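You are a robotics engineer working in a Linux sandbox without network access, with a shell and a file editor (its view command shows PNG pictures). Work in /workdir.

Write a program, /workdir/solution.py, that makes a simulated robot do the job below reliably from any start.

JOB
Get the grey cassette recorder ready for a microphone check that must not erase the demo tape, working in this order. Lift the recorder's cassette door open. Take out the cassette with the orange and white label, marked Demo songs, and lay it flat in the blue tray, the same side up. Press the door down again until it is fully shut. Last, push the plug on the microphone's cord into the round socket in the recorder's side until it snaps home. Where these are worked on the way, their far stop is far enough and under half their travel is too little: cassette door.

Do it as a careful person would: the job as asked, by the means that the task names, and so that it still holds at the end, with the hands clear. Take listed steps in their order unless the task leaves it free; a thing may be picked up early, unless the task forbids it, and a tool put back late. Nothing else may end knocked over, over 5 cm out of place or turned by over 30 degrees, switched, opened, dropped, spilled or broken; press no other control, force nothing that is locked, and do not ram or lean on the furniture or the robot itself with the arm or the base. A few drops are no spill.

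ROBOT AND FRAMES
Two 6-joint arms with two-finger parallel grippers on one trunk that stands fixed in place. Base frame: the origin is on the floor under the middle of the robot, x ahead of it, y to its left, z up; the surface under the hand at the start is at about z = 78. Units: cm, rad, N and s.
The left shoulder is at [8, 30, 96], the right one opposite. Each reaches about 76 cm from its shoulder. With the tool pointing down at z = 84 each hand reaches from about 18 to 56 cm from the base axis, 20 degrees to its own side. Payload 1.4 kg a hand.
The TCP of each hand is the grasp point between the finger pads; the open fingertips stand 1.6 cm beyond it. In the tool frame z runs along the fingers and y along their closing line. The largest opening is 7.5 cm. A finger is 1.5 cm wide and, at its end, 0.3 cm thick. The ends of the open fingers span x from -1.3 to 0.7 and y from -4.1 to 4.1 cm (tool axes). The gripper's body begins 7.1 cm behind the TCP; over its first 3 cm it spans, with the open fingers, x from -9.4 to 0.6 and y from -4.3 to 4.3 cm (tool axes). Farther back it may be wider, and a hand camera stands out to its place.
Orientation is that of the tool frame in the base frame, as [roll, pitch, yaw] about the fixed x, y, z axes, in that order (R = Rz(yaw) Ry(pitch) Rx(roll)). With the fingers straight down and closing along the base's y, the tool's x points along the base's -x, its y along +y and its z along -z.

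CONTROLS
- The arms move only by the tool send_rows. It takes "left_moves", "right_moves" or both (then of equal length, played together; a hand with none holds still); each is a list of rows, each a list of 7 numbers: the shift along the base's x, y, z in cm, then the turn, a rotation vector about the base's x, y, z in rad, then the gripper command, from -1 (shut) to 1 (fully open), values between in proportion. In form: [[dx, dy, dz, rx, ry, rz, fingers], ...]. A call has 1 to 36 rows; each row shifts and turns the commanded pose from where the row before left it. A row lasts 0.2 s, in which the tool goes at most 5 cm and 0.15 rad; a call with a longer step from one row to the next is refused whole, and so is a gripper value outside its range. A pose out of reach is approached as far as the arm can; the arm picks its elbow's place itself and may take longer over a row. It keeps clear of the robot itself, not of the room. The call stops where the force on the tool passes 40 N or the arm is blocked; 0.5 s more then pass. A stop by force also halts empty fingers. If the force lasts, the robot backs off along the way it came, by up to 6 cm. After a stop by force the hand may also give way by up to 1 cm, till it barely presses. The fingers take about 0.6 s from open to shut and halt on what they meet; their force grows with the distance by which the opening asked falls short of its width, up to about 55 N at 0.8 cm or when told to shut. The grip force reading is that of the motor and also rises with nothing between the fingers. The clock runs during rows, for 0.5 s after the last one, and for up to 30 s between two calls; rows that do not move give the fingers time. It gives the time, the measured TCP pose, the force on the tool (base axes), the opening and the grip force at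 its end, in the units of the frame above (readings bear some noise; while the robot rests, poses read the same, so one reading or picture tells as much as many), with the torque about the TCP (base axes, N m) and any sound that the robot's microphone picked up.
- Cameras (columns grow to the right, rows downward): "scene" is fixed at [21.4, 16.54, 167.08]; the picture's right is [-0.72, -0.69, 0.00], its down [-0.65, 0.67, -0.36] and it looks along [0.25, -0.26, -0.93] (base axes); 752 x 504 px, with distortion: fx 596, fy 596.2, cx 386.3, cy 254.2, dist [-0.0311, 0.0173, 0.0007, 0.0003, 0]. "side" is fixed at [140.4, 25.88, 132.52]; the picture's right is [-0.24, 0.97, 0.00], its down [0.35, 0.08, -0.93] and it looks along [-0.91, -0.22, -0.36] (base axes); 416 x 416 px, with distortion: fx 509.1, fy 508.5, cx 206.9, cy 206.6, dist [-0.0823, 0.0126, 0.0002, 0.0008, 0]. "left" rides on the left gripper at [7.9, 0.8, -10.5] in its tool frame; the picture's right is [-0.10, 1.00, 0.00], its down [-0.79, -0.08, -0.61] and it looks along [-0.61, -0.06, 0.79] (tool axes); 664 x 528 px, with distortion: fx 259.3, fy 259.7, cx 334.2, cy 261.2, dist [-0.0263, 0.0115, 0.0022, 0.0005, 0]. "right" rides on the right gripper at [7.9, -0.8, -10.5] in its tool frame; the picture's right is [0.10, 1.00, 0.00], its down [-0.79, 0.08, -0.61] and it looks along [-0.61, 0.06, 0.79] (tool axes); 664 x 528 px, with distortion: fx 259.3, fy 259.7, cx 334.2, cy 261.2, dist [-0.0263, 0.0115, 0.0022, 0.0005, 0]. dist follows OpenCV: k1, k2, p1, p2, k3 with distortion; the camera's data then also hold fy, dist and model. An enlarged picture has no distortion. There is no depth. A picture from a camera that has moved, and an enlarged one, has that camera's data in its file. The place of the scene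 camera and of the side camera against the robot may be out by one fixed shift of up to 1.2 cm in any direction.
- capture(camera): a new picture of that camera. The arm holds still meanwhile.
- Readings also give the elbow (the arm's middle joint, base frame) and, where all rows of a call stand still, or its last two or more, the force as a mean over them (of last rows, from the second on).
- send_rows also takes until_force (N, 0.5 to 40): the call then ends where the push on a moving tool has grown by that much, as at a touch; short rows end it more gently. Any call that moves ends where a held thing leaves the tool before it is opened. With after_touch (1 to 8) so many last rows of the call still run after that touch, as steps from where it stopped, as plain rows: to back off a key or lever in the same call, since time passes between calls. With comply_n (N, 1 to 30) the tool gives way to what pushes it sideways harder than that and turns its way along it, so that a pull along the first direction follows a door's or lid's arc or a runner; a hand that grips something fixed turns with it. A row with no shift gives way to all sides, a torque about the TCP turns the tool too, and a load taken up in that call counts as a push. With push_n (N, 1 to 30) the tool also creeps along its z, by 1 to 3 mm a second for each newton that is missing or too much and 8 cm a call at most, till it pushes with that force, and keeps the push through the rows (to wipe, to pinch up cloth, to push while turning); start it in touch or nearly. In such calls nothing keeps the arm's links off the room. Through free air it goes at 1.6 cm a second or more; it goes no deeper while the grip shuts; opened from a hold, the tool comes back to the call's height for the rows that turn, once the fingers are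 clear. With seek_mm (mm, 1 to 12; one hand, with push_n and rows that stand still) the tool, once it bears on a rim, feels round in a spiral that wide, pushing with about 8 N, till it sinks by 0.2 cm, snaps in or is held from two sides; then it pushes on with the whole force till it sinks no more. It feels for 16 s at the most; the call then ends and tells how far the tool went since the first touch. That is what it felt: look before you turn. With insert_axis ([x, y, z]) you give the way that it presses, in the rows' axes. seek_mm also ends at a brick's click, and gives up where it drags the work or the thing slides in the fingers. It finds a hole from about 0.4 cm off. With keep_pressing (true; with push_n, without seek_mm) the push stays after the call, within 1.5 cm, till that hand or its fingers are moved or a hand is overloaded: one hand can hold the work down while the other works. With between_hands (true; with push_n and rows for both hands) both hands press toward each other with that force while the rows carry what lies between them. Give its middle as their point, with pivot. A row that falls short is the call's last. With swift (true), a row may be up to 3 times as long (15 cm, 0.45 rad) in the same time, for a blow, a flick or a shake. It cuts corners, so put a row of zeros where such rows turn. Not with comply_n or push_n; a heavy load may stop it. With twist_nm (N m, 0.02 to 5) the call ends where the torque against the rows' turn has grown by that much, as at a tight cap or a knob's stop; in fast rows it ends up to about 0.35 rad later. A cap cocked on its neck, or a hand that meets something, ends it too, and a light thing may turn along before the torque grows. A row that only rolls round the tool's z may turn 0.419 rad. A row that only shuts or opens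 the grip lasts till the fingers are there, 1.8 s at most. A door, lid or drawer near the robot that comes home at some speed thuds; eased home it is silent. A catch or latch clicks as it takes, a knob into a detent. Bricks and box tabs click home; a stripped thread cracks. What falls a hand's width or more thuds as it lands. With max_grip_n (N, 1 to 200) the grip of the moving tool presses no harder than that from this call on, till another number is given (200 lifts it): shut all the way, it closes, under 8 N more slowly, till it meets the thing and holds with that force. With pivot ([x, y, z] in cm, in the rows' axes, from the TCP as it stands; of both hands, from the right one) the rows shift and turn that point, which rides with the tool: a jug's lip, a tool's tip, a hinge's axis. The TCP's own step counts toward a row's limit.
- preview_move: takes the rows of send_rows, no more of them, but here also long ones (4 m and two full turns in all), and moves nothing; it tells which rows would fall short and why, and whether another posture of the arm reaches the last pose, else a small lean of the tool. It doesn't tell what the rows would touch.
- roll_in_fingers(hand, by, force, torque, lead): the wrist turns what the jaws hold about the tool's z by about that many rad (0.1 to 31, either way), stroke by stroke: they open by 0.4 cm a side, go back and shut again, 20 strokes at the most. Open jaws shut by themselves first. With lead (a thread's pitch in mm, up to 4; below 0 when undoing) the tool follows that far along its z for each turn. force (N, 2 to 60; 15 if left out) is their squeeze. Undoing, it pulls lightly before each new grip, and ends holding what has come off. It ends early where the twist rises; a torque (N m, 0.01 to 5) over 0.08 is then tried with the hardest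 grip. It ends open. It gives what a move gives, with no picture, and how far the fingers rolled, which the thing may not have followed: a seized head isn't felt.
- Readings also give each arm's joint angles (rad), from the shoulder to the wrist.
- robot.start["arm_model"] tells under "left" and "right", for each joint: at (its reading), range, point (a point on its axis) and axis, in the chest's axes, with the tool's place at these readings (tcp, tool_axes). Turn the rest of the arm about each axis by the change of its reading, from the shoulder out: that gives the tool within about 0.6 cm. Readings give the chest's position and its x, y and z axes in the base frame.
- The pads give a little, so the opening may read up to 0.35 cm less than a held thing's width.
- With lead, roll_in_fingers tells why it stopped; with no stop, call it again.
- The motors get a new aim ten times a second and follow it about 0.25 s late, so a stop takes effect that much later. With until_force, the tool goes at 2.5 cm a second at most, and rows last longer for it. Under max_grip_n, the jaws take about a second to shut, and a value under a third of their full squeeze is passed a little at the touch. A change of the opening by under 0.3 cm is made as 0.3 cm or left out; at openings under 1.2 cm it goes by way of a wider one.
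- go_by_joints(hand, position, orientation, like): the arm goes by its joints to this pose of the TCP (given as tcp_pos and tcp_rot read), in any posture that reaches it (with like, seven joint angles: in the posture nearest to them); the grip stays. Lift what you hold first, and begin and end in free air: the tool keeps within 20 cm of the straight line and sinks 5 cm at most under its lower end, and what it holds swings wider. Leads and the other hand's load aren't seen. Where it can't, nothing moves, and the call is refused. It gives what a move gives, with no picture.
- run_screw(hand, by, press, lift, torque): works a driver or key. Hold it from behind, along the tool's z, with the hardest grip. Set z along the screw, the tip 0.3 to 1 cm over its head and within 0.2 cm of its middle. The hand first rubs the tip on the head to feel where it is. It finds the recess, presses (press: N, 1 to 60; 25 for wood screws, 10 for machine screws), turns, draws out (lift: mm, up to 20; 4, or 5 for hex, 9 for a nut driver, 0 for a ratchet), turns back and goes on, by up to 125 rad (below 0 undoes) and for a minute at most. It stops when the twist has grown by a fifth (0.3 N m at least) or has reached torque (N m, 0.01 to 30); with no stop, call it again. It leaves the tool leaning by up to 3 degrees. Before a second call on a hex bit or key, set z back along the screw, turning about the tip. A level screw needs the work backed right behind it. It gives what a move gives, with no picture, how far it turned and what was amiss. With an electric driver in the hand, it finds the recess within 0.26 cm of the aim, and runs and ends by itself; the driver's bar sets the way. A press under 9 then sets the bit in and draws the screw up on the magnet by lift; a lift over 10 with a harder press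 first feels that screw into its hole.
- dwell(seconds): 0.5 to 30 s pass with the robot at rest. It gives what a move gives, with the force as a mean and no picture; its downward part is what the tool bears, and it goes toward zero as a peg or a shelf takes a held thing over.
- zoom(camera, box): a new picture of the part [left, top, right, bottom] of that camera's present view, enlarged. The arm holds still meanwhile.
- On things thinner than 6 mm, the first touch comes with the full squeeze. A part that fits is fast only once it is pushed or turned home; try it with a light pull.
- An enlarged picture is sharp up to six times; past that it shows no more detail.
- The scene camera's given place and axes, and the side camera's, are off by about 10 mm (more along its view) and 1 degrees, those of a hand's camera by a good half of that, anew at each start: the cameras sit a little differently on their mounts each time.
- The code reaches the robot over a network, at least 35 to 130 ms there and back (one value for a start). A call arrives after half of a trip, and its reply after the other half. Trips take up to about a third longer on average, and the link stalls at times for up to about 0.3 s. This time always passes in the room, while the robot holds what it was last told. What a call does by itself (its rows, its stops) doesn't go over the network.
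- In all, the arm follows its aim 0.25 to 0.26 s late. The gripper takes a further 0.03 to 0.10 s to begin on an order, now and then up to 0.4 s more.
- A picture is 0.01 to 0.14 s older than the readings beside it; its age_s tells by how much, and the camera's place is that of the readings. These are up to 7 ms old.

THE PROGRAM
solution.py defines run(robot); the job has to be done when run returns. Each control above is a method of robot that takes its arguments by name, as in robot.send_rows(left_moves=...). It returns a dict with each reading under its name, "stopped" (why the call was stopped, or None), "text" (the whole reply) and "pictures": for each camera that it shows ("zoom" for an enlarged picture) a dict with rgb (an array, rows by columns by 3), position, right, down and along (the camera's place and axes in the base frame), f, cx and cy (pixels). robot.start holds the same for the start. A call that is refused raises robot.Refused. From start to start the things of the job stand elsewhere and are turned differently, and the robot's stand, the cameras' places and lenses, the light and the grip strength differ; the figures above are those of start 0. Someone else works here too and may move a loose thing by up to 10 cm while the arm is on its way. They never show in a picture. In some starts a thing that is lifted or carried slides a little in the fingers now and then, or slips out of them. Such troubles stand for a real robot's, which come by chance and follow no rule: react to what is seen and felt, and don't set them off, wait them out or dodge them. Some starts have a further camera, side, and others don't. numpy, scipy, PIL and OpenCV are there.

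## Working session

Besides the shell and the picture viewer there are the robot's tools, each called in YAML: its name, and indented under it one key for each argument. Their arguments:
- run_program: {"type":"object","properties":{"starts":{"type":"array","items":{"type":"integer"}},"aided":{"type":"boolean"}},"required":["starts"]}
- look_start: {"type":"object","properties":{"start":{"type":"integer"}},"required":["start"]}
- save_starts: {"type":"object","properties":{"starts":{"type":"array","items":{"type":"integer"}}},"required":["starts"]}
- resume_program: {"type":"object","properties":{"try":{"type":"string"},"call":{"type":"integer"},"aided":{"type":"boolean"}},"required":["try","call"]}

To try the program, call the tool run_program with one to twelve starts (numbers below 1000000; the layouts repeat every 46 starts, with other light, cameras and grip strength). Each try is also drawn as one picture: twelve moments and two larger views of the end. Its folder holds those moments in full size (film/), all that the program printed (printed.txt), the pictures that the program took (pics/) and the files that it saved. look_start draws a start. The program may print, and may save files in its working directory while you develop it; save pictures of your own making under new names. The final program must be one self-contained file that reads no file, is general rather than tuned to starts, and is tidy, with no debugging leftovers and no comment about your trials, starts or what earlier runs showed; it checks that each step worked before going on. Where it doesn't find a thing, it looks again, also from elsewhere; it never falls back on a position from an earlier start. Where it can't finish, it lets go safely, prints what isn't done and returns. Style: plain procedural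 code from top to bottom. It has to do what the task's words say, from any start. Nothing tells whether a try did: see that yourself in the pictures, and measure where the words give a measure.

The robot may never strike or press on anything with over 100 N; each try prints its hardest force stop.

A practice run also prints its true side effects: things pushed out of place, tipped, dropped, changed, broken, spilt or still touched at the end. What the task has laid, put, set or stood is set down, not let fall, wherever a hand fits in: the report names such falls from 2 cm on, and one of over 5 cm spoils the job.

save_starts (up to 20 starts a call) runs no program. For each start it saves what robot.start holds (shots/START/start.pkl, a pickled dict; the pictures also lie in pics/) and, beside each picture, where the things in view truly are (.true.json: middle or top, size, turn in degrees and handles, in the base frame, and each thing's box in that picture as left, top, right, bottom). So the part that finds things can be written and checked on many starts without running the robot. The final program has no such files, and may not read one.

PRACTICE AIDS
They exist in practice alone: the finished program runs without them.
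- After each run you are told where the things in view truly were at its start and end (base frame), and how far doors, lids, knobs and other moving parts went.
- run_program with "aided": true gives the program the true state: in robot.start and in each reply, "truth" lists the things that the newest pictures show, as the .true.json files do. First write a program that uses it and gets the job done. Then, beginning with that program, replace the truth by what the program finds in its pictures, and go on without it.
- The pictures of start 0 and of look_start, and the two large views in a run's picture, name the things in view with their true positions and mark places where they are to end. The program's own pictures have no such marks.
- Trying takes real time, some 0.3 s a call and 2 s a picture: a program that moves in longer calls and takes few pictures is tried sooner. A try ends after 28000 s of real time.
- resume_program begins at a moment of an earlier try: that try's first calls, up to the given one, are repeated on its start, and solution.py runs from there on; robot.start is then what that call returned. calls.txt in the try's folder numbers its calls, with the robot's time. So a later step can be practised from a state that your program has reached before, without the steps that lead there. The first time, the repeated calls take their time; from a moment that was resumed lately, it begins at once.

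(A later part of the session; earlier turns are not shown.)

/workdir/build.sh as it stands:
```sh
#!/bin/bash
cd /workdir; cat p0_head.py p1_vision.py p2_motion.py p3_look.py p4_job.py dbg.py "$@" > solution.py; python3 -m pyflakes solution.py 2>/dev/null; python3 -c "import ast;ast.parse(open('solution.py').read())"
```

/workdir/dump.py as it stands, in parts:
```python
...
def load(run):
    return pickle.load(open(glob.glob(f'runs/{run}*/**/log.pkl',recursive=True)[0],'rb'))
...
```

```bash
cd /workdir && cat p4_job.py
```

```text
# ---------------------------------------------------------------- the cassette

def holds(hand, cassette, backs, leans=(0.0,)):
    """The ways in which a hand can hold the cassette by its long sides at this pose, back from
    its middle: each with its awkwardness, the fingers' tilt, back, and the tool's pose on the cassette."""
    found = []
    for end, back, lean, tilt in product((0, np.pi), backs, leans, radians(np.arange(15, 66, 5))):
        grip = frame(rotvec=(0, 0, end)) @ frame((0, 0, 3.2 * abs(lean)), (lean, 0, 0))
        grip = grip @ tool_pose((-back, 0, -0.3), 0, tilt)
        knob = apply(inv(cassette @ grip) @ things["recorder"], KNOB)
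        spare = margin(hand, cassette @ grip)
        if spare > 0.8 and (abs(abs(knob[1]) - 3.7) > 1.5 or np.hypot(knob[0], knob[2] - 1) > 2.2):
            found.append((tilt + 0.05 * back + 3 * abs(lean) + 0.15 * max(4 - spare, 0), tilt, back, grip))
    return found


def release_hold(options, tilt):
    """The best hold for setting down a cassette that was gripped at tilt, with its awkwardness.
    The two tilts may differ, as the cassette pivots in the fingers when it lands."""
    return min(((cost + 1.5 * abs(other - tilt), grip) for cost, other, _, grip in options),
               key=lambda option: option[0], default=(np.inf, None))


def plan_pick(source, target):
    """The easiest pick from which the cassette can be set down at the target: awkwardness, hand and hold."""
    best = np.inf, None, None
    for hand, back in product(arms, (2.0, 3.3)):
        picks = holds(hand, source, [back])
        releases = holds(hand, target, [back], LEANS) if picks else []
        for cost, tilt, _, grip in picks:
            best = min(best, (cost + release_hold(releases, tilt)[0], hand, grip), key=lambda plan: plan[0])
    return best


def holding(hand, name):
    return arms[hand]["grip"] == -1 and abs(now[hand + "_width"] - GRIPPED[name]) < 0.35


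def hover_pose(hand, pose):
    """Far enough above a pose for the camera to see the recorder well."""
    return above(hand, pose, max(DESK + 10 - apply(pose, TIP)[2], 7))


def pick_cassette(robot, hand, grip, widest=6.65):
    """Close the fingers on the cassette. Tells whether they hold it."""
    reach_out(robot, hand, hover_pose(hand, things["cassette"] @ grip), OPENING)
    if not sight(robot, hand, "cassette") or lies_in_well() and door_is_shut():
        return False
    pose = things["cassette"] @ grip
    if margin(hand, pose) < 0:
        return False
    move(robot, hand, raised(pose, 2.5), 0.4)
    if home_in(robot, hand, "cassette") and glide(robot, hand, pose, DOWN) < 0.35:
        set_grip(robot, hand, 0, 25)
        note("gripped")
        if 5.95 < now[hand + "_width"] < widest:
            return True
        set_grip(robot, hand, OPENING)
    del things["cassette"]
    rise(robot, hand, 5)
    return False


def check_hold(view, hand, grip):
    """The tool's pose on the held cassette as the view shows it; the cassette is then hidden in that view."""
    pose = hand_pose(hand) @ inv(grip)
    pivot = pose @ frame(grip[:3, 3])
    seen, support = fit(view, CASSETTE, pose, pivot, (0.4, 0.08, 0.15, 0.015, 0.1, 0.015), search=1000)
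    note("cassette held", view, seen, support, gap(np.eye(4), inv(pose) @ seen))
    pose = seen if support > 0.6 else pose
    hide(view, apply(pose, list(product((-5.1, 5.1), (-3.3, 3.3), (-0.5, 0.5)))))
    return inv(pose) @ hand_pose(hand)


def landing(hand, grip, target):
    """The tool's pose to set the cassette, held so, down at the target, or None."""
    back = -apply(grip, TIP)[0] * np.sign(grip[0, 2])
    release = release_hold(holds(hand, target, [back], LEANS), np.arccos(-grip[2, 2]))[1]
    return None if release is None else target @ release


def set_down(robot, hand, pose, within=np.inf):
    """Lower what the hand holds until it rests, and let go. Tells whether it did:
    the hand keeps hold if it comes to rest more than within above the pose."""
    height = glide(robot, hand, raised(pose, 0.5), DOWN, push=4.0) + 0.5     # firm enough to pivot it level
    if height < 0.6:
        height = glide(robot, hand, raised(pose, -0.4), DOWN, push=1.0) - 0.4
    if height < within:
        set_grip(robot, hand, now[hand + "_width"] + 0.6)
    rise(robot, hand, 3)
    return height < within


def in_tray():
    """The pose of a cassette that lies in the middle of the tray."""
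    return things["tray"] @ frame((0, 0, 0.7))


def deliver(robot, hand, grip, target, height, to_tray):
    """Carry the held cassette over the target, and watch it and the tray while setting it down.
    Returns the pose at which it was let go, or None."""
    for _ in range(3):
        pose = landing(hand, grip, target)
        if pose is None or not holding(hand, "cassette"):
            break
        travel(robot, hand, above(hand, pose, 6), height)
        if not holding(hand, "cassette"):
            break
        view = take_view(robot, hand)
        grip = check_hold(view, hand, grip)
        if to_tray:
            if not recognise(robot, view, "tray"):
                break
            moved, target = norm(gap(target, in_tray())[:2]) > 3, in_tray()
            pose = landing(hand, grip, target)
            if moved or pose is None:
                continue
        move(robot, hand, raised(pose, 3.2), 0.4, pace=1.5)
        if not holding(hand, "cassette"):
            break
        view = take_view(robot, hand)
        grip = check_hold(view, hand, grip)
        pose = landing(hand, grip, target)
        if pose is None or to_tray and not home_in(robot, hand, "tray", view):
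            continue
        if set_down(robot, hand, pose, within=0.9):
            return target
    return None


def carry_cassette(robot, target, to_tray):
    """One attempt to bring the cassette to the target pose. If it can't go there, it is put back."""
    _, hand, grip = plan_pick(things["cassette"], target)
    note("plan", None, None, None, hand, None if grip is None else np.degrees(np.arccos(-grip[2, 2])))
    if hand is None:
        turn_cassette(robot)
    elif pick_cassette(robot, hand, grip):
        start = hand_pose(hand)
        height = 8.5 if crosses_recorder(things.pop("cassette"), target) else 5.0
        rise(robot, hand, 3)
        laid = deliver(robot, hand, grip, target, height, to_tray)
        if laid is not None:
            things["cassette"] = laid
            move(robot, hand, above(hand, hand_pose(hand), 7))
            view = look(robot, hand)
            for name in ("cassette", "tray") if to_tray else ("cassette",):
                recognise(robot, view, name)
        elif holding(hand, "cassette"):
            note("PUTBACK")
            travel(robot, hand, raised(start, 2.5), height)
            set_down(robot, hand, start)
        else: note("LOST")


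def crosses_recorder(source, target):
    """Whether the straight way between two poses comes near the recorder."""
    way = apply(inv(things["recorder"]), np.linspace(source[:3, 3], target[:3, 3], 20))
    return ((np.abs(way[:, 0]) < 12.5) & (np.abs(way[:, 1]) < 17)).any()


def turn_cassette(robot):
    """Where no hand can line up with the cassette, grip it askew and turn it on the spot."""
    start, best = things["cassette"], (0.5, None)
    for hand, end, skew, tilt in product(arms, (0, np.pi), np.arange(-0.28, 0.29, 0.07), radians([35, 45, 55, 60, 65])):
        grip = frame(rotvec=(0, 0, end)) @ frame((-2.5, 0, 0), (0, 0, skew)) @ tool_pose((0.5, 0, -0.3), 0, tilt)
        turned = start @ frame(rotvec=(0, 0, 0.55 * np.sign(skew)))
        spare = min(margin(hand, start @ grip), margin(hand, turned @ grip), 2.5)
        if abs(skew) > 0.03 and spare > 0.5:
            best = max(best, (spare + 2 - 7 * abs(skew), (hand, grip, skew)), key=lambda plan: plan[0])
    if best[1] is None:
        raise Unfinished("the cassette lies out of reach")
    hand, grip, skew = best[1]
    note("turn", None, None, None, hand, skew, np.degrees(np.arccos(-grip[2, 2])), best[0])
    if pick_cassette(robot, hand, grip, widest=7.25):
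        start, held = things.pop("cassette"), hand_pose(hand)
        for share in (0.33, 0.67, 1.0):
            turn = start @ frame((0, 0, 0.3), (0, 0, 0.55 * share * np.sign(skew))) @ inv(start)
            move(robot, hand, turn @ held, 0.5, pace=1.0)
        set_down(robot, hand, raised(turn @ held, -0.3))


def lies_in_well():
    x, y, z = apply(inv(things["recorder"]), things["cassette"][:3, 3])
    return abs(x) < 2 and abs(y + 2) < 2 and z < 5.1


def lies_on_recorder():
    return things["cassette"][2, 3] > DESK + 3.5 and not lies_in_well()


def lies_in_tray():
    pose = inv(in_tray()) @ things["cassette"]
    note("in tray", None, None, None, gap(np.eye(4), pose))
    corners = apply(pose, list(product((-5, 5), (-3.2, 3.2), [0])))
    return (np.abs(corners) < (6.7, 4.4, 0.7)).all()


def parking_place(robot):
    go_home(robot)
    spots, room = free_spots(take_view(robot, "scene"))
    worth = np.minimum(room, 2.5) - 0.1 * norm(spots - things["recorder"][:3, 3] + [12, 6, 0], axis=1)
    for spot in spots[np.argsort(-worth)]:
        place = frame(spot + [0, 0, 0.45])
        if all(release_hold(holds(hand, place, [2.0]), radians(60))[0] < np.inf for hand in arms):
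            return place
    raise Unfinished("there is no free place on the desk for the cassette")


def clear_door(robot):
    """Set the cassette aside if it lies on the recorder; one that can't be seen lies under the door."""
    if not seek(robot, "cassette"):
        return True
    if lies_on_recorder():
        carry_cassette(robot, parking_place(robot), to_tray=False)
    return "cassette" in things and not lies_on_recorder()


def stow_cassette(robot):
    locate(robot, "tray")
    locate(robot, "cassette")
    if not lies_in_tray():
        carry_cassette(robot, in_tray(), to_tray=True)
    return "cassette" in things and "tray" in things and lies_in_tray()


# ---------------------------------------------------------------- the door

def lever_pose(angle, spot, width):
    """The right hand, rolled so that its lower finger lies flat, with that finger's corner at a spot of the door."""
    tilt = np.interp(angle, radians([8, 45]), radians([56, 75]))
    return tool_pose(apply(door_pose(angle), spot), yaw_of(things["recorder"]) + radians(26), tilt, radians(70),
                     np.add(TIP, (0, -width / 2, 0)))


def measure_door(robot, hand):
    """Take the door's angle from the hand's camera and, with the hand away, from above."""
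    views = [look(robot, hand, 0.6)]
    go_home(robot)
    views.append(enlarged(robot, take_view(robot, "scene"), apply(things["recorder"], (0, -2, 8)), 12))
    things["door"] = find_door_angle(views)
    for view in views: note("door", view, door_pose(things["door"]))


def lift_tab(robot):
    """Slip a fingertip under the door's tab from the side, and lift the door ajar. Tells whether it got there."""
    beside, under = lever_pose(0, (-3.2, -6.8, 5.0), 3.0), lever_pose(0, (-1.3, -6.55, 5.1), 3.0)
    move(robot, "right", raised(beside, 1.9), 0.3)
    look(robot, "right", 0.3)
    move(robot, "right", raised(beside, 1.6), 0.3)
    level = glide(robot, "right", beside, DOWN, push=1.3)      # the fingertip finds the recorder's top by touch
    if level > 0.6 or glide(robot, "right", raised(under, level), things["recorder"][:3, 0], push=1.5) > 1.2:
        move(robot, "right", raised(beside, 0.6), 0.5)
        rise(robot, "right", 5)
        return False
    creep(robot, "right", lever_pose(radians(7), (-1.2, -6.5, 5.55), 3.0), UP, push=5.0)     # until the catch gives
    for angle in radians([17, 25, 35]):
        move(robot, "right", lever_pose(angle, (-1.0, -6.55, 5.55), 3.0), 0.35, pace=1.0)
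    move(robot, "right", lever_pose(radians(30), (-2.5, -9.0, 5.5), 3.0), pace=1.0)
    things["door"] = radians(35)
    return True


def open_door(robot):
    """Lift the door by its tab; then reach under it with shut fingers and swing it up to its stop."""
    sweep = [(20, -8.5), (20, -4.6), (35, -4.6), (50, -4.0), (65, -3.5), (78, -3.5), (90, -3.5), (99, -3.5)]
    sweep = [lever_pose(radians(angle), (-3.0, y, 5.55), 0.3) for angle, y in sweep]
    reach_out(robot, "right", above("right", lever_pose(0, (-3.0, -6.85, 5.38), 3.0), 6), 3.0)
    if not look(robot, "right")["placed"]:
        return False
    if min(reach_margin("right", pose) for pose in sweep) < -0.5:
        raise Unfinished("the door is out of reach")
    if things["door"] > radians(32) or lift_tab(robot):
        set_grip(robot, "right", 0.3)
        for pose in sweep:
            if not move(robot, "right", pose, 0.5, pace=1.0) and now["stopped"]:
                break
            note("sweep", None, None, None, gap(hand_pose("right"), pose))
        things["door"] = radians(99)
        shift(robot, "right", things["recorder"][:3, :3] @ (0, -4, 0), pace=1.0)
        shift(robot, "right", things["recorder"][:3, :3] @ (-6, -2, 1))
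    measure_door(robot, "right")
    return things["door"] > radians(88)


def shut_door(robot):
    """Sweep the door down with the shut fingers of the left hand, and press it home."""
    spot, heading = np.array([-3.5, -4.2, 6.0]), yaw_of(things["recorder"]) - radians(35)
    for tilt in radians([45, 50, 55, 60, 65]):
        pushing = lambda angle: tool_pose(apply(door_pose(angle), spot), heading, tilt)
        if min(reach_margin("left", pushing(angle)) for angle in (0, 0.5, 1.0)) > 3:
            break
    behind = frame((0, 2, 0)) @ pushing(radians(100))
    reach_out(robot, "left", frame((-5, 3, 3)) @ behind, 0.3)
    if not look(robot, "left")["placed"]:
        return False
    move(robot, "left", behind)
    for angle in radians([90, 70, 50, 30, 14]):
        move(robot, "left", pushing(angle), 0.6, pace=1.0)
    things["door"] = 0.0
    glide(robot, "left", raised(pushing(0), -1.0), DOWN, push=1.5)
    shift(robot, "left", 1.5 * UP)
    arms["left"]["grip"] = 1.0
    move(robot, "left", above("left", pushing(0), 8))
    measure_door(robot, "left")
    return door_is_shut()


# ---------------------------------------------------------------- the plug

def socket_pose(grip, depth):
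    """The left tool's pose with the pin's tip this deep in the socket, rolled about the pin towards the shoulder."""
    return things["recorder"] @ frame(SOCKET) @ frame((depth - 4.3, 0, 0), (-0.6, 0, 0)) @ grip


def pick_plug(robot, grip):
    """Take the plug by its barrel and lift it. Tells whether the left hand holds it."""
    if margin("left", things["plug"] @ grip) < -1:
        raise Unfinished("the plug is out of reach")
    reach_out(robot, "left", hover_pose("left", things["plug"] @ grip), OPENING)
    if not sight(robot, "left", "plug"):
        return False
    pose = things["plug"] @ grip
    arms["left"]["grip"] = 0.0
    move(robot, "left", raised(pose, 2.5), 0.4)
    view = enlarged(robot, take_view(robot, "left"), apply(things["plug"], (1, 0, 0)), 4.5)
    if home_in(robot, "left", "plug", view) and glide(robot, "left", pose, DOWN) < 0.3:
        set_grip(robot, "left", 0)
    rise(robot, "left", 2.5)
    return holding("left", "plug")


def hold_recorder(robot):
    """Press the recorder on the desk by its shut door with the right hand. Tells whether it does."""
    poses = [things["recorder"] @ tool_pose((x, -4.3, 6.0), radians(50), tilt, radians(20))
             for x, tilt in product((0.5, -2, -4), radians([50, 57, 64]))]
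    pose = max(poses, key=lambda option: min(margin("right", option), 2.5))
    arms["right"].update(out=True, grip=1.0)
    travel(robot, "right", above("right", pose, 7))
    if not look(robot, "right")["placed"]:
        return False
    arms["right"]["grip"] = -1.0
    for push in (5.0, 4.0, 3.0):       # an arm that leads too far counts as blocked and stops pressing
        move(robot, "right", raised(pose, 1.5), 0.5)
        left = creep(robot, "right", raised(pose, -2.0), DOWN, push, force=15)
        if not now["stopped"]:
            shift(robot, "right", -0.7 * pose[:3, 2], pace=0.3)     # the fingertips now also pull against the push
            note("pressing", None, None, None, gap(hand_pose("right"), pose), lead("right"))
            return 0.7 < left < 2.7 and not now["stopped"]
    return False


def aim_pin(robot, grip):
    """Before the socket, see where the hole and the pin truly are. Returns the tool's pose on the plug, or None."""
    peep = socket_pose(grip, -2.2) @ frame((0, 0.3, 0))      # from here the hole shows between the fingers
    move(robot, "left", peep, 0.25, pace=1.5)
    hole = things["recorder"] @ frame(SOCKET)
    view = enlarged(robot, take_view(robot, "left"), hole[:3, 3], 3.0)
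    seen, support = fit(view, socket_outline, things["recorder"], hole, (0.1, 0.35, 0.35, 0.02, 0, 0), search=1000)
    note("socket", view, seen, support, gap(hole, seen @ frame(SOCKET)))
    if support < 0.3:
        return None
    correct_hand("left", view, things["recorder"] @ inv(seen))
    plug = hand_pose("left") @ inv(grip)
    seen, support = fit(view, pin_outline, plug, plug, (0.15, 0.05, 0.1, 0, 0.08, 0.03), search=1000)
    note("pin", view, seen, support, gap(np.eye(4), inv(plug) @ seen))
    return inv(seen) @ hand_pose("left") if support > 0.25 else grip


def seat_plug(robot, grip):
    """Bring the plug lightly up to the socket. Tells whether the socket guides it: then it can't be nudged down."""
    axes = things["recorder"][:3, :3]
    for side, up in ((0, 0.05), (-0.3, 0.05), (0.3, 0.05), (0, 0.35), (0, -0.25)):
        line = frame(axes @ (0, side, up))
        move(robot, "left", line @ socket_pose(grip, -0.5), 0.3, pace=1.0)
        left = creep(robot, "left", line @ socket_pose(grip, 4.8), axes[:, 0], push=1.0)
        if snapped() or not 0.9 < left < 2.5:
            return False
        before = hand_pose("left")
        shift(robot, "left", axes @ (0.6, 0, -1.8), pace=0.4)
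        note("seat", None, None, None, gap(socket_pose(grip, 0), before)[:3], gap(before, hand_pose("left"))[2])
        if snapped() or now["stopped"]:
            return False
        if gap(before, hand_pose("left"))[2] > -0.45:
            shift(robot, "left", 1.4 * UP, pace=0.5)
            return True
        shift(robot, "left", axes @ (-2.5, 0, 1.8), pace=0.6)
    return False


def push_plug_home(robot, grip):
    """Tells whether the plug snapped in or holds against a light pull; else it is drawn out again.
    The firm push is aimed towards the recorder's middle, so that the recorder doesn't slew."""
    axes = things["recorder"][:3, :3]
    sounds.clear()
    if seat_plug(robot, grip) and not snapped():
        beyond = frame(0.9 * axes[:, 0]) @ hand_pose("left")
        creep(robot, "left", beyond, axes[:, 0], push=3.0, aside=0.1 * axes[:, 1])
    ease_off(robot, "left")
    return snapped() or glide(robot, "left", socket_pose(grip, -1.5), -axes[:, 0]) > 3.3 or snapped()


def insert_plug(robot, grip):
    """Aim and push, with the pin raised by a few degrees: the soft wrist lets it dip under the push."""
    for raise_by in radians([3, 6, 0]):
        look(robot, "left", 0.6)
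        aimed = aim_pin(robot, grip) if holding("left", "plug") else None
        if aimed is None:
            break
        if push_plug_home(robot, frame((2.4, 0, 0), (0, -raise_by, 0)) @ frame((-2.4, 0, 0)) @ aimed):
            return True
        move(robot, "left", raised(socket_pose(grip, -3), 5))
    return False


def plug_in(robot):
    locate(robot, "plug")
    grip, home = tool_pose((-0.3, 0, -0.42), 0, radians(35)), False
    if pick_plug(robot, grip):
        move(robot, "left", raised(socket_pose(grip, -3), 5))
        home = hold_recorder(robot) and insert_plug(robot, grip)
        ease_off(robot, "right")
        rise(robot, "right", 6)
        go_home(robot, ["right"])
        if not home and holding("left", "plug"):
            move(robot, "left", raised(things["plug"] @ grip, 2.5), 0.4, pace=1.5)
            glide(robot, "left", things["plug"] @ grip, DOWN, push=3.0)
    things.pop("plug", None)
    if arms["left"]["grip"] < 0.5:
        set_grip(robot, "left", 4.0)
        rise(robot, "left", 7)
    return home and is_plugged_in(robot)


def is_plugged_in(robot):
    """Whether the barrel, dark or light against what lies behind it, shows where it does when the plug is home."""
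    set_grip(robot, "left", OPENING)
    home = things["recorder"] @ frame(SOCKET) @ frame((-1.5, 0, 0))
    view = enlarged(robot, look(robot, "left", 0.6), home[:3, 3], 4.5)
    seen, support = fit(view, lambda view, pose: rod_outline(view, BARREL, pose), home, home,
                        (0.5, 0.15, 0.1, 0, 0.02, 0.03), search=400)
    note("plug home", view, seen, support, gap(home, seen))
    return support > 0.17 and (inv(home) @ seen)[0, 3] > -0.6


# ---------------------------------------------------------------- the job

def take_bearings(robot):
    """Let each hand see the recorder, which ties its readings to the other cameras."""
    for hand in arms:
        for offset in ((0, -2), (-6, 3)):
            if not arms[hand]["placed"]:
                look_out(robot, hand, offset)
    return all(arm["placed"] for arm in arms.values())


def let_go(robot):
    """Set down whatever a hand still holds, and take the hands away."""
    for hand in arms:
        if arms[hand]["grip"] == -1 and now[hand + "_width"] > 0.7:
            set_down(robot, hand, raised(hand_pose(hand), DESK - apply(hand_pose(hand), TIP)[2]))
    go_home(robot)


def run(robot):
    steps = [(take_bearings, 3, "find the recorder"),
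             (clear_door, 8, "clear the door"),
             (open_door, 5, "open the door"),
             (stow_cassette, 8, "lay the cassette in the tray"),
             (shut_door, 5, "shut the door"),
             (plug_in, 6, "plug the microphone in")]
    now.update(robot.start)
    things.clear()
    sounds.clear()
    things.update({"scene camera": np.eye(4), "door": 0.0})
    for hand in SHOULDERS:
        arms[hand] = {"shift": np.zeros(3), "turn": np.eye(3), "mount": np.eye(4), "grip": 1.0,
                      "command": read_pose(hand), "out": False, "placed": False}
    try:
        for hand in arms:
            calibrate_camera(robot, hand)
        survey_recorder(robot)
        while steps:
            step, attempts, _ = steps[0]
            for _ in range(attempts):
                note("STEP " + steps[0][2])
                if step(robot):
                    break
                survey_recorder(robot)
            else:
                raise Unfinished(f"{attempts} attempts failed")
            del steps[0]
    except (Unfinished, robot.Refused) as trouble:
        print(f"Stopped: {trouble}. Not done: " + ", ".join(name for *_, name in steps) + ".")
    let_go(robot)
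```

```bash
cd /workdir && cat lg.py | head -70; cat dbg.py | head -80; cat mkres.py; python3 lg.py 050_start35 36:70
```

```text
from dev import *
def entries(run):
    f=open(sorted(glob.glob(f'runs/{run}*/**/log.pkl',recursive=True))[0],'rb');L=[]
    while True:
        try: e=pickle.load(f)
        except EOFError: return L
        if 'view' in e: e['view']['image']=e['view']['image'].astype(np.float32)
        L.append(e)
def fm(x):
    if isinstance(x,np.ndarray) and x.shape==(6,): return f'{x[:3]} {np.degrees(x[3:]).round(1)}'
    if isinstance(x,np.ndarray) and x.shape==(4,4): return f'{x[:3,3]} y{np.degrees(yaw_of(x)):.1f}'
    if isinstance(x,(float,np.floating)): return f'{x:.2f}'
    if isinstance(x,dict) and 'trace' in x: return x['by']+(' '+' '.join(f'{m*100:.0f}/{f:.0f}' for a,m,f in x['trace']) if '-t' in sys.argv else '')
    return str(x)
def line(i,e):
    n=e['now'];h=e.get('view',{}).get('camera','')
    fs=' '.join(f"{k[0]}:{n[k+'_width']:.2f}{n[k+'_contact_force']}" for k in('left','right') if '-f' in sys.argv)
    return f"{i} t{n['t']} {e['tag']} {h} "+' '.join(fm(x) for x in (e['pose'],e['support'],*e['more']) if x is not None)+f" {fs} {n.get('stopped') or ''}"
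def picture(i,e):
    v=e['view'];t=e['tag'].split()[0];P=e['pose'];it=[]
    M={'cassette':CASSETTE,'tray':TRAY,'plug':plug_outline,'look':RECORDER+DOOR,'recorder':RECORDER+DOOR,'door':DOOR,'socket':socket_outline,'pin':plug_outline}
    if P is not None and '-n' not in sys.argv:
        if t in M: it=[(M[t],P,(0,255,0))]
        if t=='fingers': it=[(lambda *_:finger_outline(e['now'][v['camera']+'_width']),P,(0,255,0))]
    if '-n' in sys.argv: v['free'][:]=1
    return draw(v,it,text=f"{i} {e['tag']}")
if __name__=='__main__':
    L=entries(sys.argv[1]);a=[x for x in sys.argv[2:] if x[0]!='-']
    if not a or ':' in a[0]:
        lo,hi=[int(x) if x else None for x in (a[0] if a else ':').split(':')]
        for i,e in list(enumerate(L))[lo:hi]: print(line(i,e))
    else: grid([picture(int(i),L[int(i)]) for i in a],2,'v/d.png')


import pickle
LOG = []
def note(tag, view=None, pose=None, support=None, *more):
    entry = dict(tag=tag, pose=pose, support=support, more=more, now={k: v for k, v in now.items() if k != "pictures"},
                 arms=pickle.loads(pickle.dumps(arms)), things=pickle.loads(pickle.dumps(things)))
    if view is not None:
        entry["view"] = {k: (v.astype(np.uint8) if k == "image" else v) for k, v in view.items() if isinstance(k, str) and k != "linear"}
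    with open("log.pkl", "ab") as file:
        pickle.dump(entry, file)


def snap(robot, cam, spot, r, tag):
    if cam != "side":
        note(tag, enlarged(robot, take_view(robot, cam), np.array(spot, float), r))


def heard(reply):
    extra = [l for l in reply["text"].split("\n") if not l.startswith(("left", "right", "chest", "t:", "stops so")) and l.strip()]
    if extra:
        note("TEXT", None, None, None, " / ".join(extra)[:300], [k for k in reply if not k.startswith(("left", "right", "chest")) and k not in ("t", "text", "pictures", "stopped")])


def Trace(t):
    return {"trace": np.array(t), "by": __import__("inspect").stack()[2].function + "/" + __import__("inspect").stack()[3].function}


def firm(robot, aside, steps=22, adv=0.3, rot=0.4):
    R = things["recorder"][:3, :3]; way = R[:, 0]
    target = hand_pose("left"); out = []
    for k in range(steps):
        rest = gap(hand_pose("left"), target)
        play(robot, "left", [np.r_[adv * way + R @ np.array(aside, float), rot * rest[3:].clip(-0.05, 0.05)]])
        g = gap(target, hand_pose("left"))
        out.append("%.2f,%.2f,%.2f %d,%d,%d r%d,%d" % (*g[:3], *np.round(now["left_contact_force"]), now["right_contact_force"][0], now["right_contact_force"][2]))
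        if now["stopped"] or snapped() or g[0] > 1.6: break
    print(" | ".join(out), now.get("heard"), now["stopped"], lead("left").round(2))


def wiggle(robot, tag, size=1.2):
    start = hand_pose("left"); out = []
    for d in ((0, 1, 0), (0, -1, 0), (0, -1, 0), (0, 1, 0), (0, 0, 1), (0, 0, -1), (0, 0, -1), (0, 0, 1)):
        shift(robot, "left", size * np.array(d, float), pace=0.4)
        out.append("%.2f,%.2f,%.2f" % tuple(gap(start, hand_pose("left"))[:3]))
    print(tag, " | ".join(out), now.get("heard"))


def probe(robot, grip, offsets):
    way = things["recorder"][:3, 0]
    for dy, dz in offsets:
        off = frame((0, dy, dz))
        move(robot, "left", off @ socket_pose(grip, 0.8), 0.3)
        left = creep(robot, "left", off @ socket_pose(grip, 4.7), way, 1.0)
        a = gap(socket_pose(grip, 0), hand_pose("left"))[:3]
        shift(robot, "left", (0.6, 0, -1.5), pace=0.4)
        b = gap(socket_pose(grip, 0), hand_pose("left"))[:3]
        print((dy, dz), a.round(2), b.round(2), now.get("heard"))
        shift(robot, "left", (-2.5, 0, 1.5), pace=0.6)


def angles(robot, grip, pitches):
    way = things["recorder"][:3, 0]
    for pitch in pitches:
        g = frame((1.5, 0, 0), (0, radians(pitch) * 0.825, radians(pitch) * 0.565)) @ frame((-1.5, 0, 0)) @ grip
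        off = frame((0, -0.1, 0.1))
        move(robot, "left", off @ socket_pose(g, 0.0), 0.3)
        creep(robot, "left", off @ socket_pose(g, 4.7), way, 1.0)
        print(pitch, "stall", gap(socket_pose(g, 0), hand_pose("left")).round(2), now.get("heard"))
        if snapped(): return
        firm(robot, (0, 0, 0), 11)
        if snapped(): return
        ease_off(robot, "left")
        shift(robot, "left", (-2.5, 0, 0.5), pace=0.6)


def jabs(robot, grip, sizes, back=0.35):
    way = things["recorder"][:3, 0]
    P = lambda t: print(t, gap(socket_pose(grip, 0), hand_pose("left"))[:3].round(2), lead("left")[:3].round(1), np.round(now["left_contact_force"]), now.get("heard"), now["stopped"], end=" | ")
    off = frame((0, -0.12, 0.05))
# python3 mkres.py RUN idx "code": driver that restores my state at log entry idx; prints the call number
from lg import *
import base64,os
e=entries(sys.argv[1])[int(sys.argv[2])]
st=base64.b64encode(pickle.dumps((e['arms'],e['things']))).decode()
body=sys.argv[3].replace(';;','\n    ')
open('er.py','w').write(f'''

def run(robot):
    import base64
    now.update(robot.start);a,t=pickle.loads(base64.b64decode("{st}"));arms.update(a);[x.setdefault('command',read_pose(k)) for k,x in arms.items()];things.update(t)
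    {body}
''')
os.system('./build.sh er.py')
d=sorted(glob.glob(f'runs/{sys.argv[1]}*'))[0]
c=[l.split() for l in open(d+'/calls.txt') if l[0].isdigit() and 'send_rows' in l]
print(d,[x[0] for x in c if abs(float(x[1])-e['now']['t'])<.11])
36 t150.7 door right [65.29  8.13 87.02] y-0.4  
37 t150.7 door scene [65.29  8.13 87.02] y-0.4  
38 t150.7 STEP lay the cassette in the tray    
39 t150.7 tray scene [ 53.94 -14.69  77.7 ] y30.3 0.87  
40 t150.7 in tray  [ 7.27 17.56 -0.64] [ -0.    3.  146.9]  
41 t150.7 plan  right 25.00  
42 t156.4 look right [65.56 10.61 77.23] y-1.0 0.73 [-0.19 -0.15  0.64] [ 0.5 -0.1  0.6]  
43 t156.4 cassette right [51.42  4.22 78.4 ] y177.0 0.71  
44 t160.1 cassette near right [51.39  4.24 78.46] y177.0 0.73 [ 0.03 -0.01 -0.06] [ 0.1 -0.4 -0.1]  
45 t167.5 creep  [ 0.   -0.01  0.02] [-0.   0.2 -0. ] [ 0.04 -0.26 -0.9 ] [-0.8  0.8 -0.2] glide/pick_cassette  
46 t169.7 gripped    
47 t175.5 TEXT  stopped in row 7 (right hand): the held thing left the tool; the commanded pose is now the measured one ['stopped in row 7 (right hand)']  stopped in row 7 (right hand): the held thing left the tool; the commanded pose is now the measured one
48 t175.5 LOST    stopped in row 7 (right hand): the held thing left the tool; the commanded pose is now the measured one
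49 t178.7 recorder scene [65.34 10.78 77.97] y-0.3 0.67  
50 t178.7 STEP lay the cassette in the tray    
51 t178.7 cassette scene [ 45.51 -12.39  79.5 ] y-149.9 0.69  
52 t178.7 in tray  [-6.1   6.3   0.93] [  1.5   9.7 179.6]  
53 t178.7 plan  right 15.00  
54 t187.7 look right [65.22 10.15 77.8 ] y-0.1 0.54 [ 0.03  0.59 -0.05] [ 0.6 -0.  -0.2]  
55 t187.7 cassette right [ 46.32 -11.93  78.56] y-149.7 0.47  
56 t193.4 recorder scene [65.35 10.79 77.99] y-0.3 0.67  
57 t193.4 STEP lay the cassette in the tray    
58 t193.4 cassette scene [ 45.51 -12.39  79.52] y-149.8 0.70  
59 t193.4 in tray  [-6.1   6.3   0.96] [  0.8  10.  179.7]  
60 t193.4 plan  right 15.00  
61 t202.0 look right [65.31 10.5  78.06] y-0.3 0.53 [ 0.02  0.27 -0.11] [ 0.1 -0.1 -0. ]  
62 t202.0 cassette right [ 46.49 -11.72  78.41] y-149.9 0.48  
63 t207.6 recorder scene [65.35 10.79 78.  ] y-0.3 0.67  
64 t207.6 STEP lay the cassette in the tray    
65 t207.6 cassette scene [ 45.5  -12.38  79.54] y-149.8 0.68  
66 t207.6 in tray  [-6.1   6.31  0.97] [  1.3   9.  179.7]  
67 t207.6 plan  right 15.00  
68 t216.0 look right [65.09 10.88 78.04] y0.1 0.55 [ 0.07  0.07 -0.06] [-0.  -0.1 -0.4]  
69 t216.0 cassette right [ 46.71 -11.42  78.14] y-150.1 0.43  
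```

```bash
cd /workdir && python3 lg.py 050_start24 0:40
```

```text
0 t0.8 fingers left [39.61 30.1  89.44] y-179.9 0.81  
1 t2.2 fingers right [ 39.03 -30.13  88.74] y-179.4 0.84  
2 t2.2 recorder scene [61.52 14.85 78.99] y-0.1 0.65  
3 t2.2 STEP find the recorder    
4 t11.8 look left [59.82 14.11 79.19] y-0.3 0.66 [ 2.46  0.24 -0.8 ] [1.5 2.5 0.2]  
5 t19.2 look right [58.51 14.   77.  ] y-0.5 0.51 [2.41 0.47 0.3 ] [ 0.9 -2.   0.3]  
6 t19.2 STEP clear the door    
7 t23.4 cassette scene [64.25 12.63 84.53] y-87.6 0.87  
8 t23.4 plan    
9 t23.4 turn  left 0.21 55.00 3.03  
10 t28.7 look left [61.46 15.18 78.09] y-0.9 0.50 [ 0.09  0.11 -0.13] [-1.7  0.2  0.8]  
11 t28.7 cassette left [64.21 12.87 84.36] y-87.2 0.82  
12 t32.3 cassette near left [64.2  12.98 84.46] y-87.1 0.69 [ 0.01 -0.11 -0.1 ] [-0.2  0.2 -0.1]  
13 t38.1 creep  [ 0.02  0.04 -0.02] [ 0.1 -0.   0. ] [-0.02  0.1  -0.47] [ 0.5 -0.   0.2] glide/pick_cassette  
14 t40.1 gripped    
15 t43.1 creep  [0.24 0.02 0.14] [-0.7 -0.9  0.4] [ 0.07  0.14 -0.26] [ 0.8 -0.2  1.1] glide/set_down  
16 t50.2 creep  [ 0.04 -0.09 -0.46] [ 0.1 -0.1  0.1] [ 0.76 -0.34 -2.66] [ 1.1 -1.1  1.1] glide/set_down  
17 t60.7 recorder scene [61.53 14.84 78.01] y-0.2 0.67  
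18 t60.7 STEP clear the door    
19 t60.7 cassette scene [64.66 13.01 84.6 ] y-47.5 0.89  
20 t60.7 plan  left 35.00  
21 t70.8 look left [61.52 14.35 77.82] y0.6 0.59 [ 0.06 -0.03  0.21] [ 2.   0.1 -0.8]  
22 t70.8 cassette left [64.75 13.08 84.45] y-47.6 0.82  
23 t73.4 cassette near left [64.76 13.05 84.53] y-47.7 0.75 [-0.02  0.03 -0.08] [-0.1 -0.1  0.1]  
24 t79.3 creep  [0.09 0.01 0.  ] [ 0.1 -0.   0.3] [ 0.04 -0.09 -0.08] [0.1 0.  0. ] glide/pick_cassette  
25 t81.3 gripped    
26 t87.8 cassette held left [47.03  7.94 84.6 ] y0.5 0.76 [ 0.15 -0.01 -0.02] [0.1 0.1 0.3]  
27 t89.4 cassette held left [47.67  7.49 81.55] y0.7 0.71 [-0.01  0.01 -0.01] [ 0.  -0.1  0.2]  
28 t97.0 creep  [-0.01  0.02  0.05] [ 0.1 -0.1 -0.1] [ 0.06  0.15 -0.38] [ 0.4 -0.5  0.1] glide/set_down  
29 t104.1 creep  [-0.33  0.31 -0.22] [ 0.9  1.2 -0. ] [-1.46  1.32 -2.45] [ 3.5  3.6 -0.1] glide/set_down  
30 t110.8 look left [61.04 14.22 77.74] y-0.1 0.65 [ 0.38  0.43 -0.01] [ 1.1 -0.5 -0.1]  
31 t110.8 cassette left [48.33  8.06 78.48] y-2.2 0.72  
32 t110.8 STEP open the door    
33 t119.8 look right [61.82 15.42 77.72] y-0.2 0.61 [-0.41 -0.48  0.3 ] [-0.4 -0.5 -0. ]  
34 t121.9 look right [61.53 14.91 78.02] y-0.2 0.61 [ 0.01 -0.05  0.  ] [-0.2 -0.   0. ]  
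35 t134.7 creep  [-0.27 -0.18 -0.14] [-0.9  1.2 -0. ] [-1.18 -0.79 -2.55] [-2.7  3.5  0.3] glide/lift_tab  
36 t143.2 creep  [-0.04 -0.08 -0.01] [ 0.2 -0.5 -0.5] [ 0.69 -0.44 -0.72] [-0.  -0.9 -1. ] glide/lift_tab  
37 t154.3 creep  [-0.06 -0.03 -0.1 ] [-0.2  0.4  0.1] [0.33 0.24 1.91] [ 1.2 -1.5 -0. ] lift_tab/open_door  
38 t165.3 sweep  [ 0.01 -0.03 -0.42] [-0.   0.9 -0.1]  
39 t166.9 sweep  [-0.09  0.35  0.23] [-0.1 -0.1 -0.1]  
```

```bash
cd /workdir && ls runs/050_start24*/ runs/050_start24*/film; python3 lg.py 050_start24 10 12 21 23; cat runs/050_start24*/printed.txt | head; head -c 3000 runs/050_start24*/*.txt | head -50
```

```text
runs/050_start24/:
calls.txt
film
film.png
log.pkl
pics
printed.txt
solution.py

runs/050_start24/film:
00_0s.png
01_23s.png
02_36s.png
03_66s.png
04_84s.png
05_107s.png
06_134s.png
07_167s.png
08_194s.png
09_269s.png
10_300s.png
11_364s.png
==> runs/050_start24/calls.txt <==
1 0.8 s send_rows
2 0.8 s capture
3 0.9 s zoom
4 2.2 s send_rows
5 2.3 s capture
6 2.4 s zoom
7 2.9 s capture
8 7.7 s zoom
9 9.8 s send_rows
10 11.8 s send_rows
11 11.8 s capture
12 15.4 s send_rows
13 16.4 s send_rows
14 19.2 s send_rows
15 19.3 s capture
16 23.4 s send_rows
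17 23.4 s capture
18 24.8 s zoom
19 25.2 s capture
20 28.7 s send_rows
21 28.7 s capture
22 30.2 s zoom
23 31.5 s send_rows
24 32.3 s send_rows
25 32.3 s capture
26 33.4 s send_rows
27 34.2 s send_rows
28 35.0 s send_rows
29 35.8 s send_rows
30 36.6 s send_rows
31 37.3 s send_rows
32 38.1 s send_rows
33 40.1 s send_rows
34 41.1 s send_rows
35 42.1 s send_rows
36 43.1 s send_rows
37 43.9 s send_rows
38 44.6 s send_rows
39 45.4 s send_rows
40 46.2 s send_rows
41 47.0 s send_rows
42 47.8 s send_rows
43 48.6 s send_rows
44 49.4 s send_rows
45 50.2 s send_rows
46 51.2 s send_rows
47 53.4 s send_rows
48 55.1 s send_rows
49 56.1 s send_rows
```

View /workdir/v/d.png

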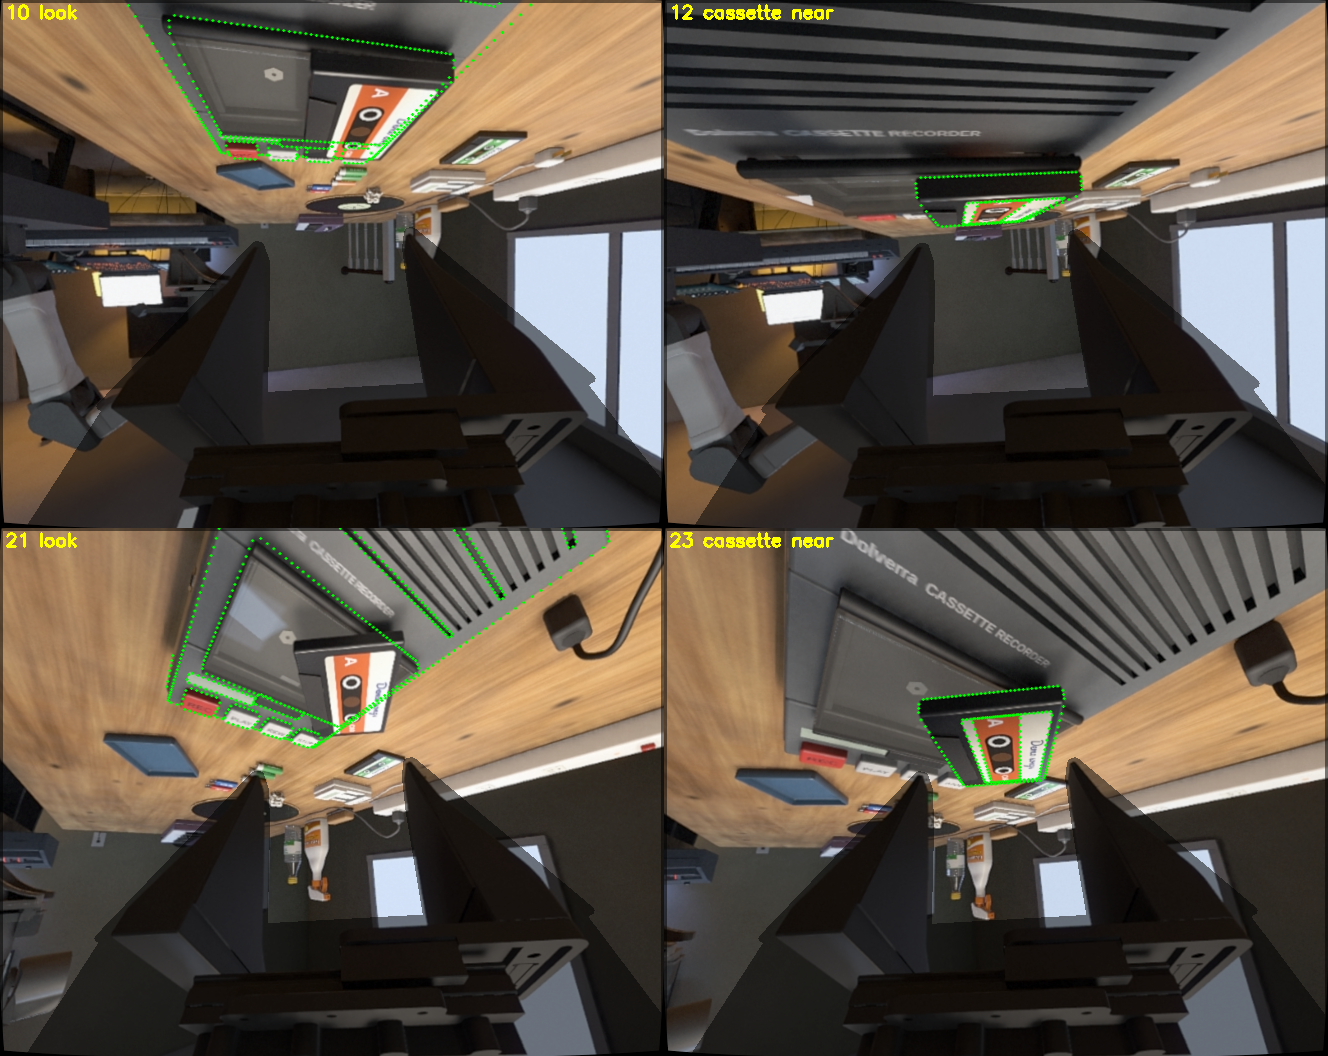

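```bash
cd /workdir && python3 lg.py 050_start24 7 19 11 22 -n; cat shots/24/pics/*scene*.true.json 2>/dev/null | head -60 || ls shots/24
```

```text
{"time_s": 0.0, "things": [{"name": "cassette door", "centre": [59.0, 12.6, 83.8], "handles": [[59.0, 8.2, 83.9]], "moves": "turns", "axis": [-1.0, 0.0, 0.0], "pivot": [59.0, 17.4, 83.6], "now": -0.0, "shut_open": [0.0, 100.0], "box": [312, 143, 383, 194]}, {"name": "cassette tape", "centre": [61.8, 12.8, 84.5], "size": [10.0, 6.4, 0.9], "yaw": -88.0, "tilt": 0, "foot_top_z": [84.0, 84.9], "box": [325, 107, 397, 162]}, {"name": "blue battery tray", "centre": [53.2, -20.6, 78.7], "size": [13.0, 8.5, 1.4], "yaw": 117.0, "tilt": 0, "foot_top_z": [78.0, 79.4], "box": [488, 241, 575, 298]}, {"name": "microphone plug", "centre": [42.2, 15.1, 78.6], "size": [1.2, 1.2, 3.6], "yaw": -100.0, "tilt": 90, "foot_top_z": [77.9, 79.3], "box": [292, 224, 318, 261]}, {"name": "recorder microphone socket", "centre": [51.5, 12.0, 80.4], "size": [1.3, 1.3, 0.3], "yaw": -90.0, "tilt": 90, "foot_top_z": [79.7, 81.1]}, {"name": "microphone cord", "centre": [40.6, 34.4, 79.0], "corners": [[40.0, 15.5, 78.5], [49.7, 50.9, 79.1], [47.3, 51.0, 80.5], [36.9, 17.3, 78.4]], "top_z": 81.0, "box": [128, 155, 294, 273]}, {"name": "cassette recorder", "centre": [59.0, 15.0, 80.5], "size": [15.0, 25.0, 5.0], "yaw": 0.0, "tilt": 0, "foot_top_z": [78.0, 83.0], "box": [255, 85, 429, 224]}, {"name": "recorder mains cord", "centre": [65.9, 29.1, 81.5], "corners": [[75.0, 25.0, 81.2], [75.0, 25.0, 81.2], [58.3, 31.0, 79.6], [57.0, 27.3, 79.5]], "top_z": 84.1, "box": [255, 46, 329, 139]}, {"name": "usb stick", "centre": [65.6, -31.0, 78.4], "size": [1.8, 0.8, 4.2], "yaw": 90.0, "tilt": 90, "foot_top_z": [78.0, 78.8], "box": [605, 213, 624, 245]}, {"name": "usb stick",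 "centre": [65.6, -27.5, 78.4], "size": [1.8, 0.8, 4.2], "yaw": 90.0, "tilt": 90, "foot_top_z": [78.0, 78.8], "box": [586, 205, 605, 237]}, {"name": "recorder record button", "centre": [53.9, 4.4, 83.2], "moves": "slides", "axis": [0.0, 0.0, -1.0], "now": -0.0, "shut_open": [0.0, 0.3], "box": [380, 189, 400, 209]}, {"name": "recorder play button", "centre": [57.3, 4.4, 83.2], "moves": "slides", "axis": [0.0, 0.0, -1.0], "now": -0.0, "shut_open": [0.0, 0.3], "box": [390, 171, 408, 190]}, {"name": "rechargeable battery", "centre": [69.0, -22.0, 78.7], "size": [5.0, 1.4, 1.4], "yaw": -180.0, "tilt": 0, "foot_top_z": [78.0, 79.4], "box": [563, 173, 580, 202]}, {"name": "rechargeable battery", "centre": [69.0, -18.0, 78.7], "size": [5.0, 1.4, 1.4], "yaw": -180.0, "tilt": 0, "foot_top_z": [78.0, 79.4], "box": [539, 164, 557, 193]}, {"name": "recorder rewind button", "centre": [60.7, 4.4, 83.2], "moves": "slides", "axis": [0.0, 0.0, -1.0], "now": -0.0, "shut_open": [0.0, 0.3], "box": [398, 153, 415, 172]}, {"name": "tempo weight", "centre": [65.4, 51.7, 92.2], "handles": [[65.2, 51.7, 92.1]], "moves": "slides", "axis": [0.03, -0.29, 0.96], "now": 4.0, "shut_open": [0.0, 8.5], "box": [133, 0, 147, 13]}]}
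```

View /workdir/v/d.png

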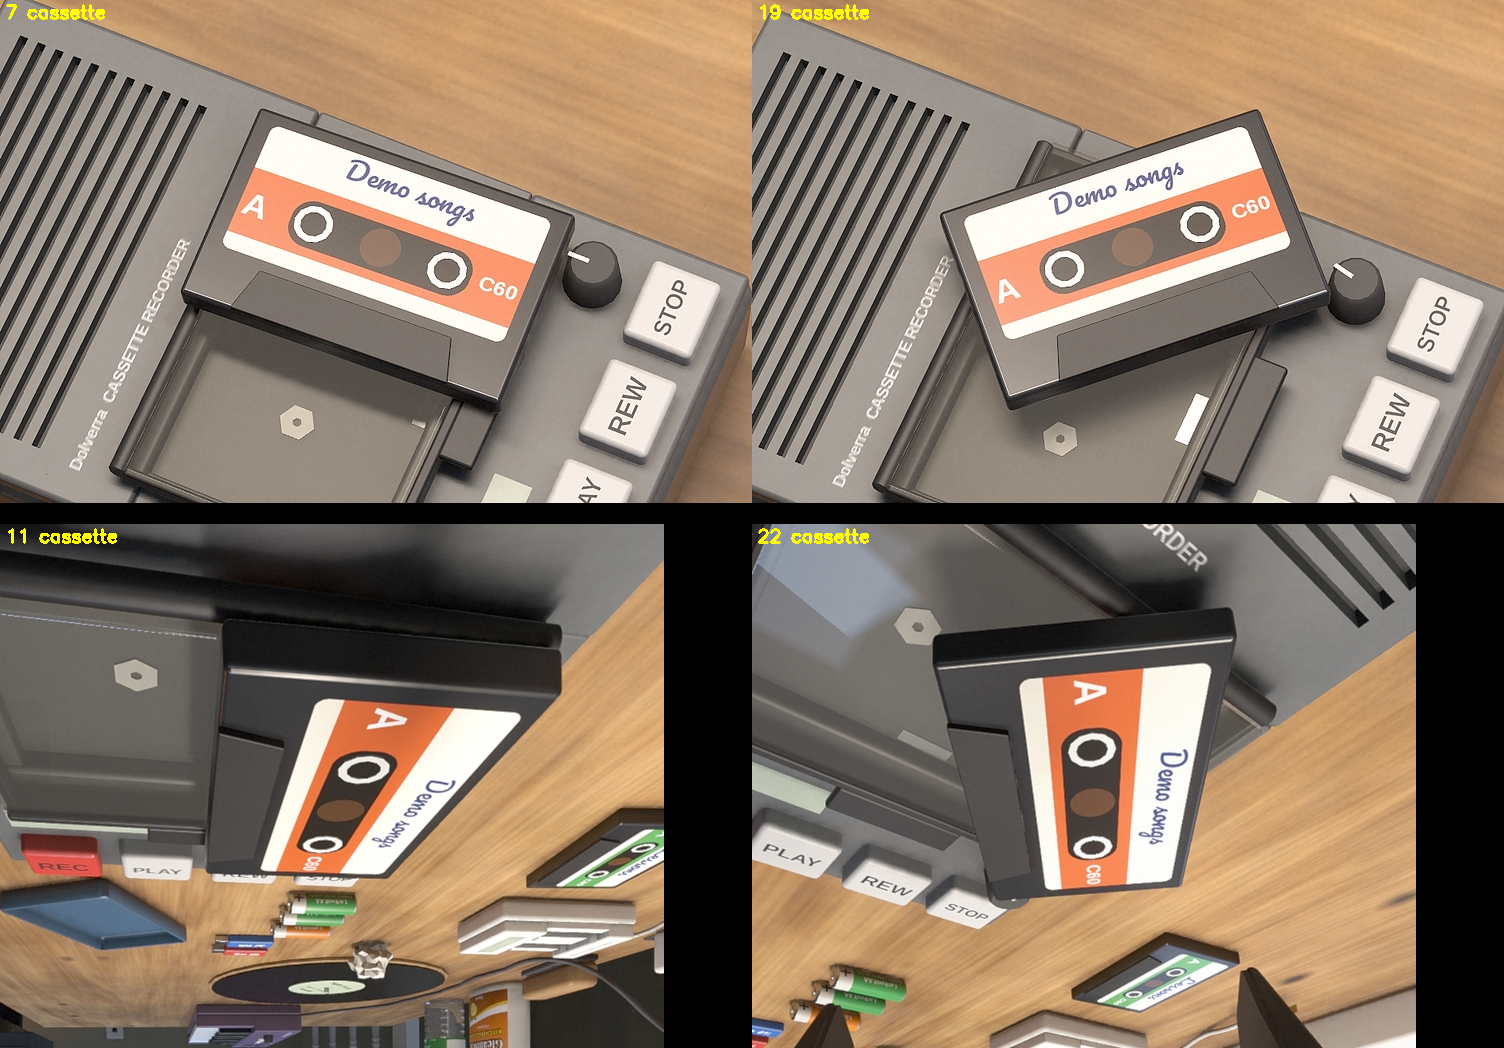

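```bash
cd /workdir && python3 lg.py 050_start24 13:17 -f; grep -l "" runs/*/log.pkl | wc -l; python3 - <<'E'
import json,glob
for f in sorted(glob.glob('shots/*/pics/*scene*.true.json'))[:40]:
    for t in json.load(open(f))['things']:
        if 'volume' in t['name'] or 'knob' in t['name']:
            print(f,t);break
    else: continue
    break
E
```

```text
13 t38.1 creep  [ 0.02  0.04 -0.02] [ 0.1 -0.   0. ] [-0.02  0.1  -0.47] [ 0.5 -0.   0.2] glide/pick_cassette l:7.50[3.6, 0.9, 0.4] r:7.50[-0.6, 0.1, 1.0] 
14 t40.1 gripped   l:6.33[0.3, -0.5, 0.5] r:7.50[-0.5, 0.1, 0.5] 
15 t43.1 creep  [0.24 0.02 0.14] [-0.7 -0.9  0.4] [ 0.07  0.14 -0.26] [ 0.8 -0.2  1.1] glide/set_down l:6.33[4.1, 0.4, 1.7] r:7.50[-1.0, 0.5, 0.6] 
16 t50.2 creep  [ 0.04 -0.09 -0.46] [ 0.1 -0.1  0.1] [ 0.76 -0.34 -2.66] [ 1.1 -1.1  1.1] glide/set_down l:6.33[-16.2, 6.2, 12.6] r:7.50[-0.3, -0.4, 0.9] 
76
shots/18/pics/000_scene.true.json {'name': 'recorder volume knob', 'centre': [64.2, 7.0, 83.7], 'handles': [[64.2, 7.0, 83.8]], 'moves': 'turns', 'axis': [0.0, 0.0, -1.0], 'pivot': [64.2, 7.0, 83.0], 'now': 135.0, 'shut_open': [0.0, 270.0], 'box': [226, 332, 240, 346]}
```

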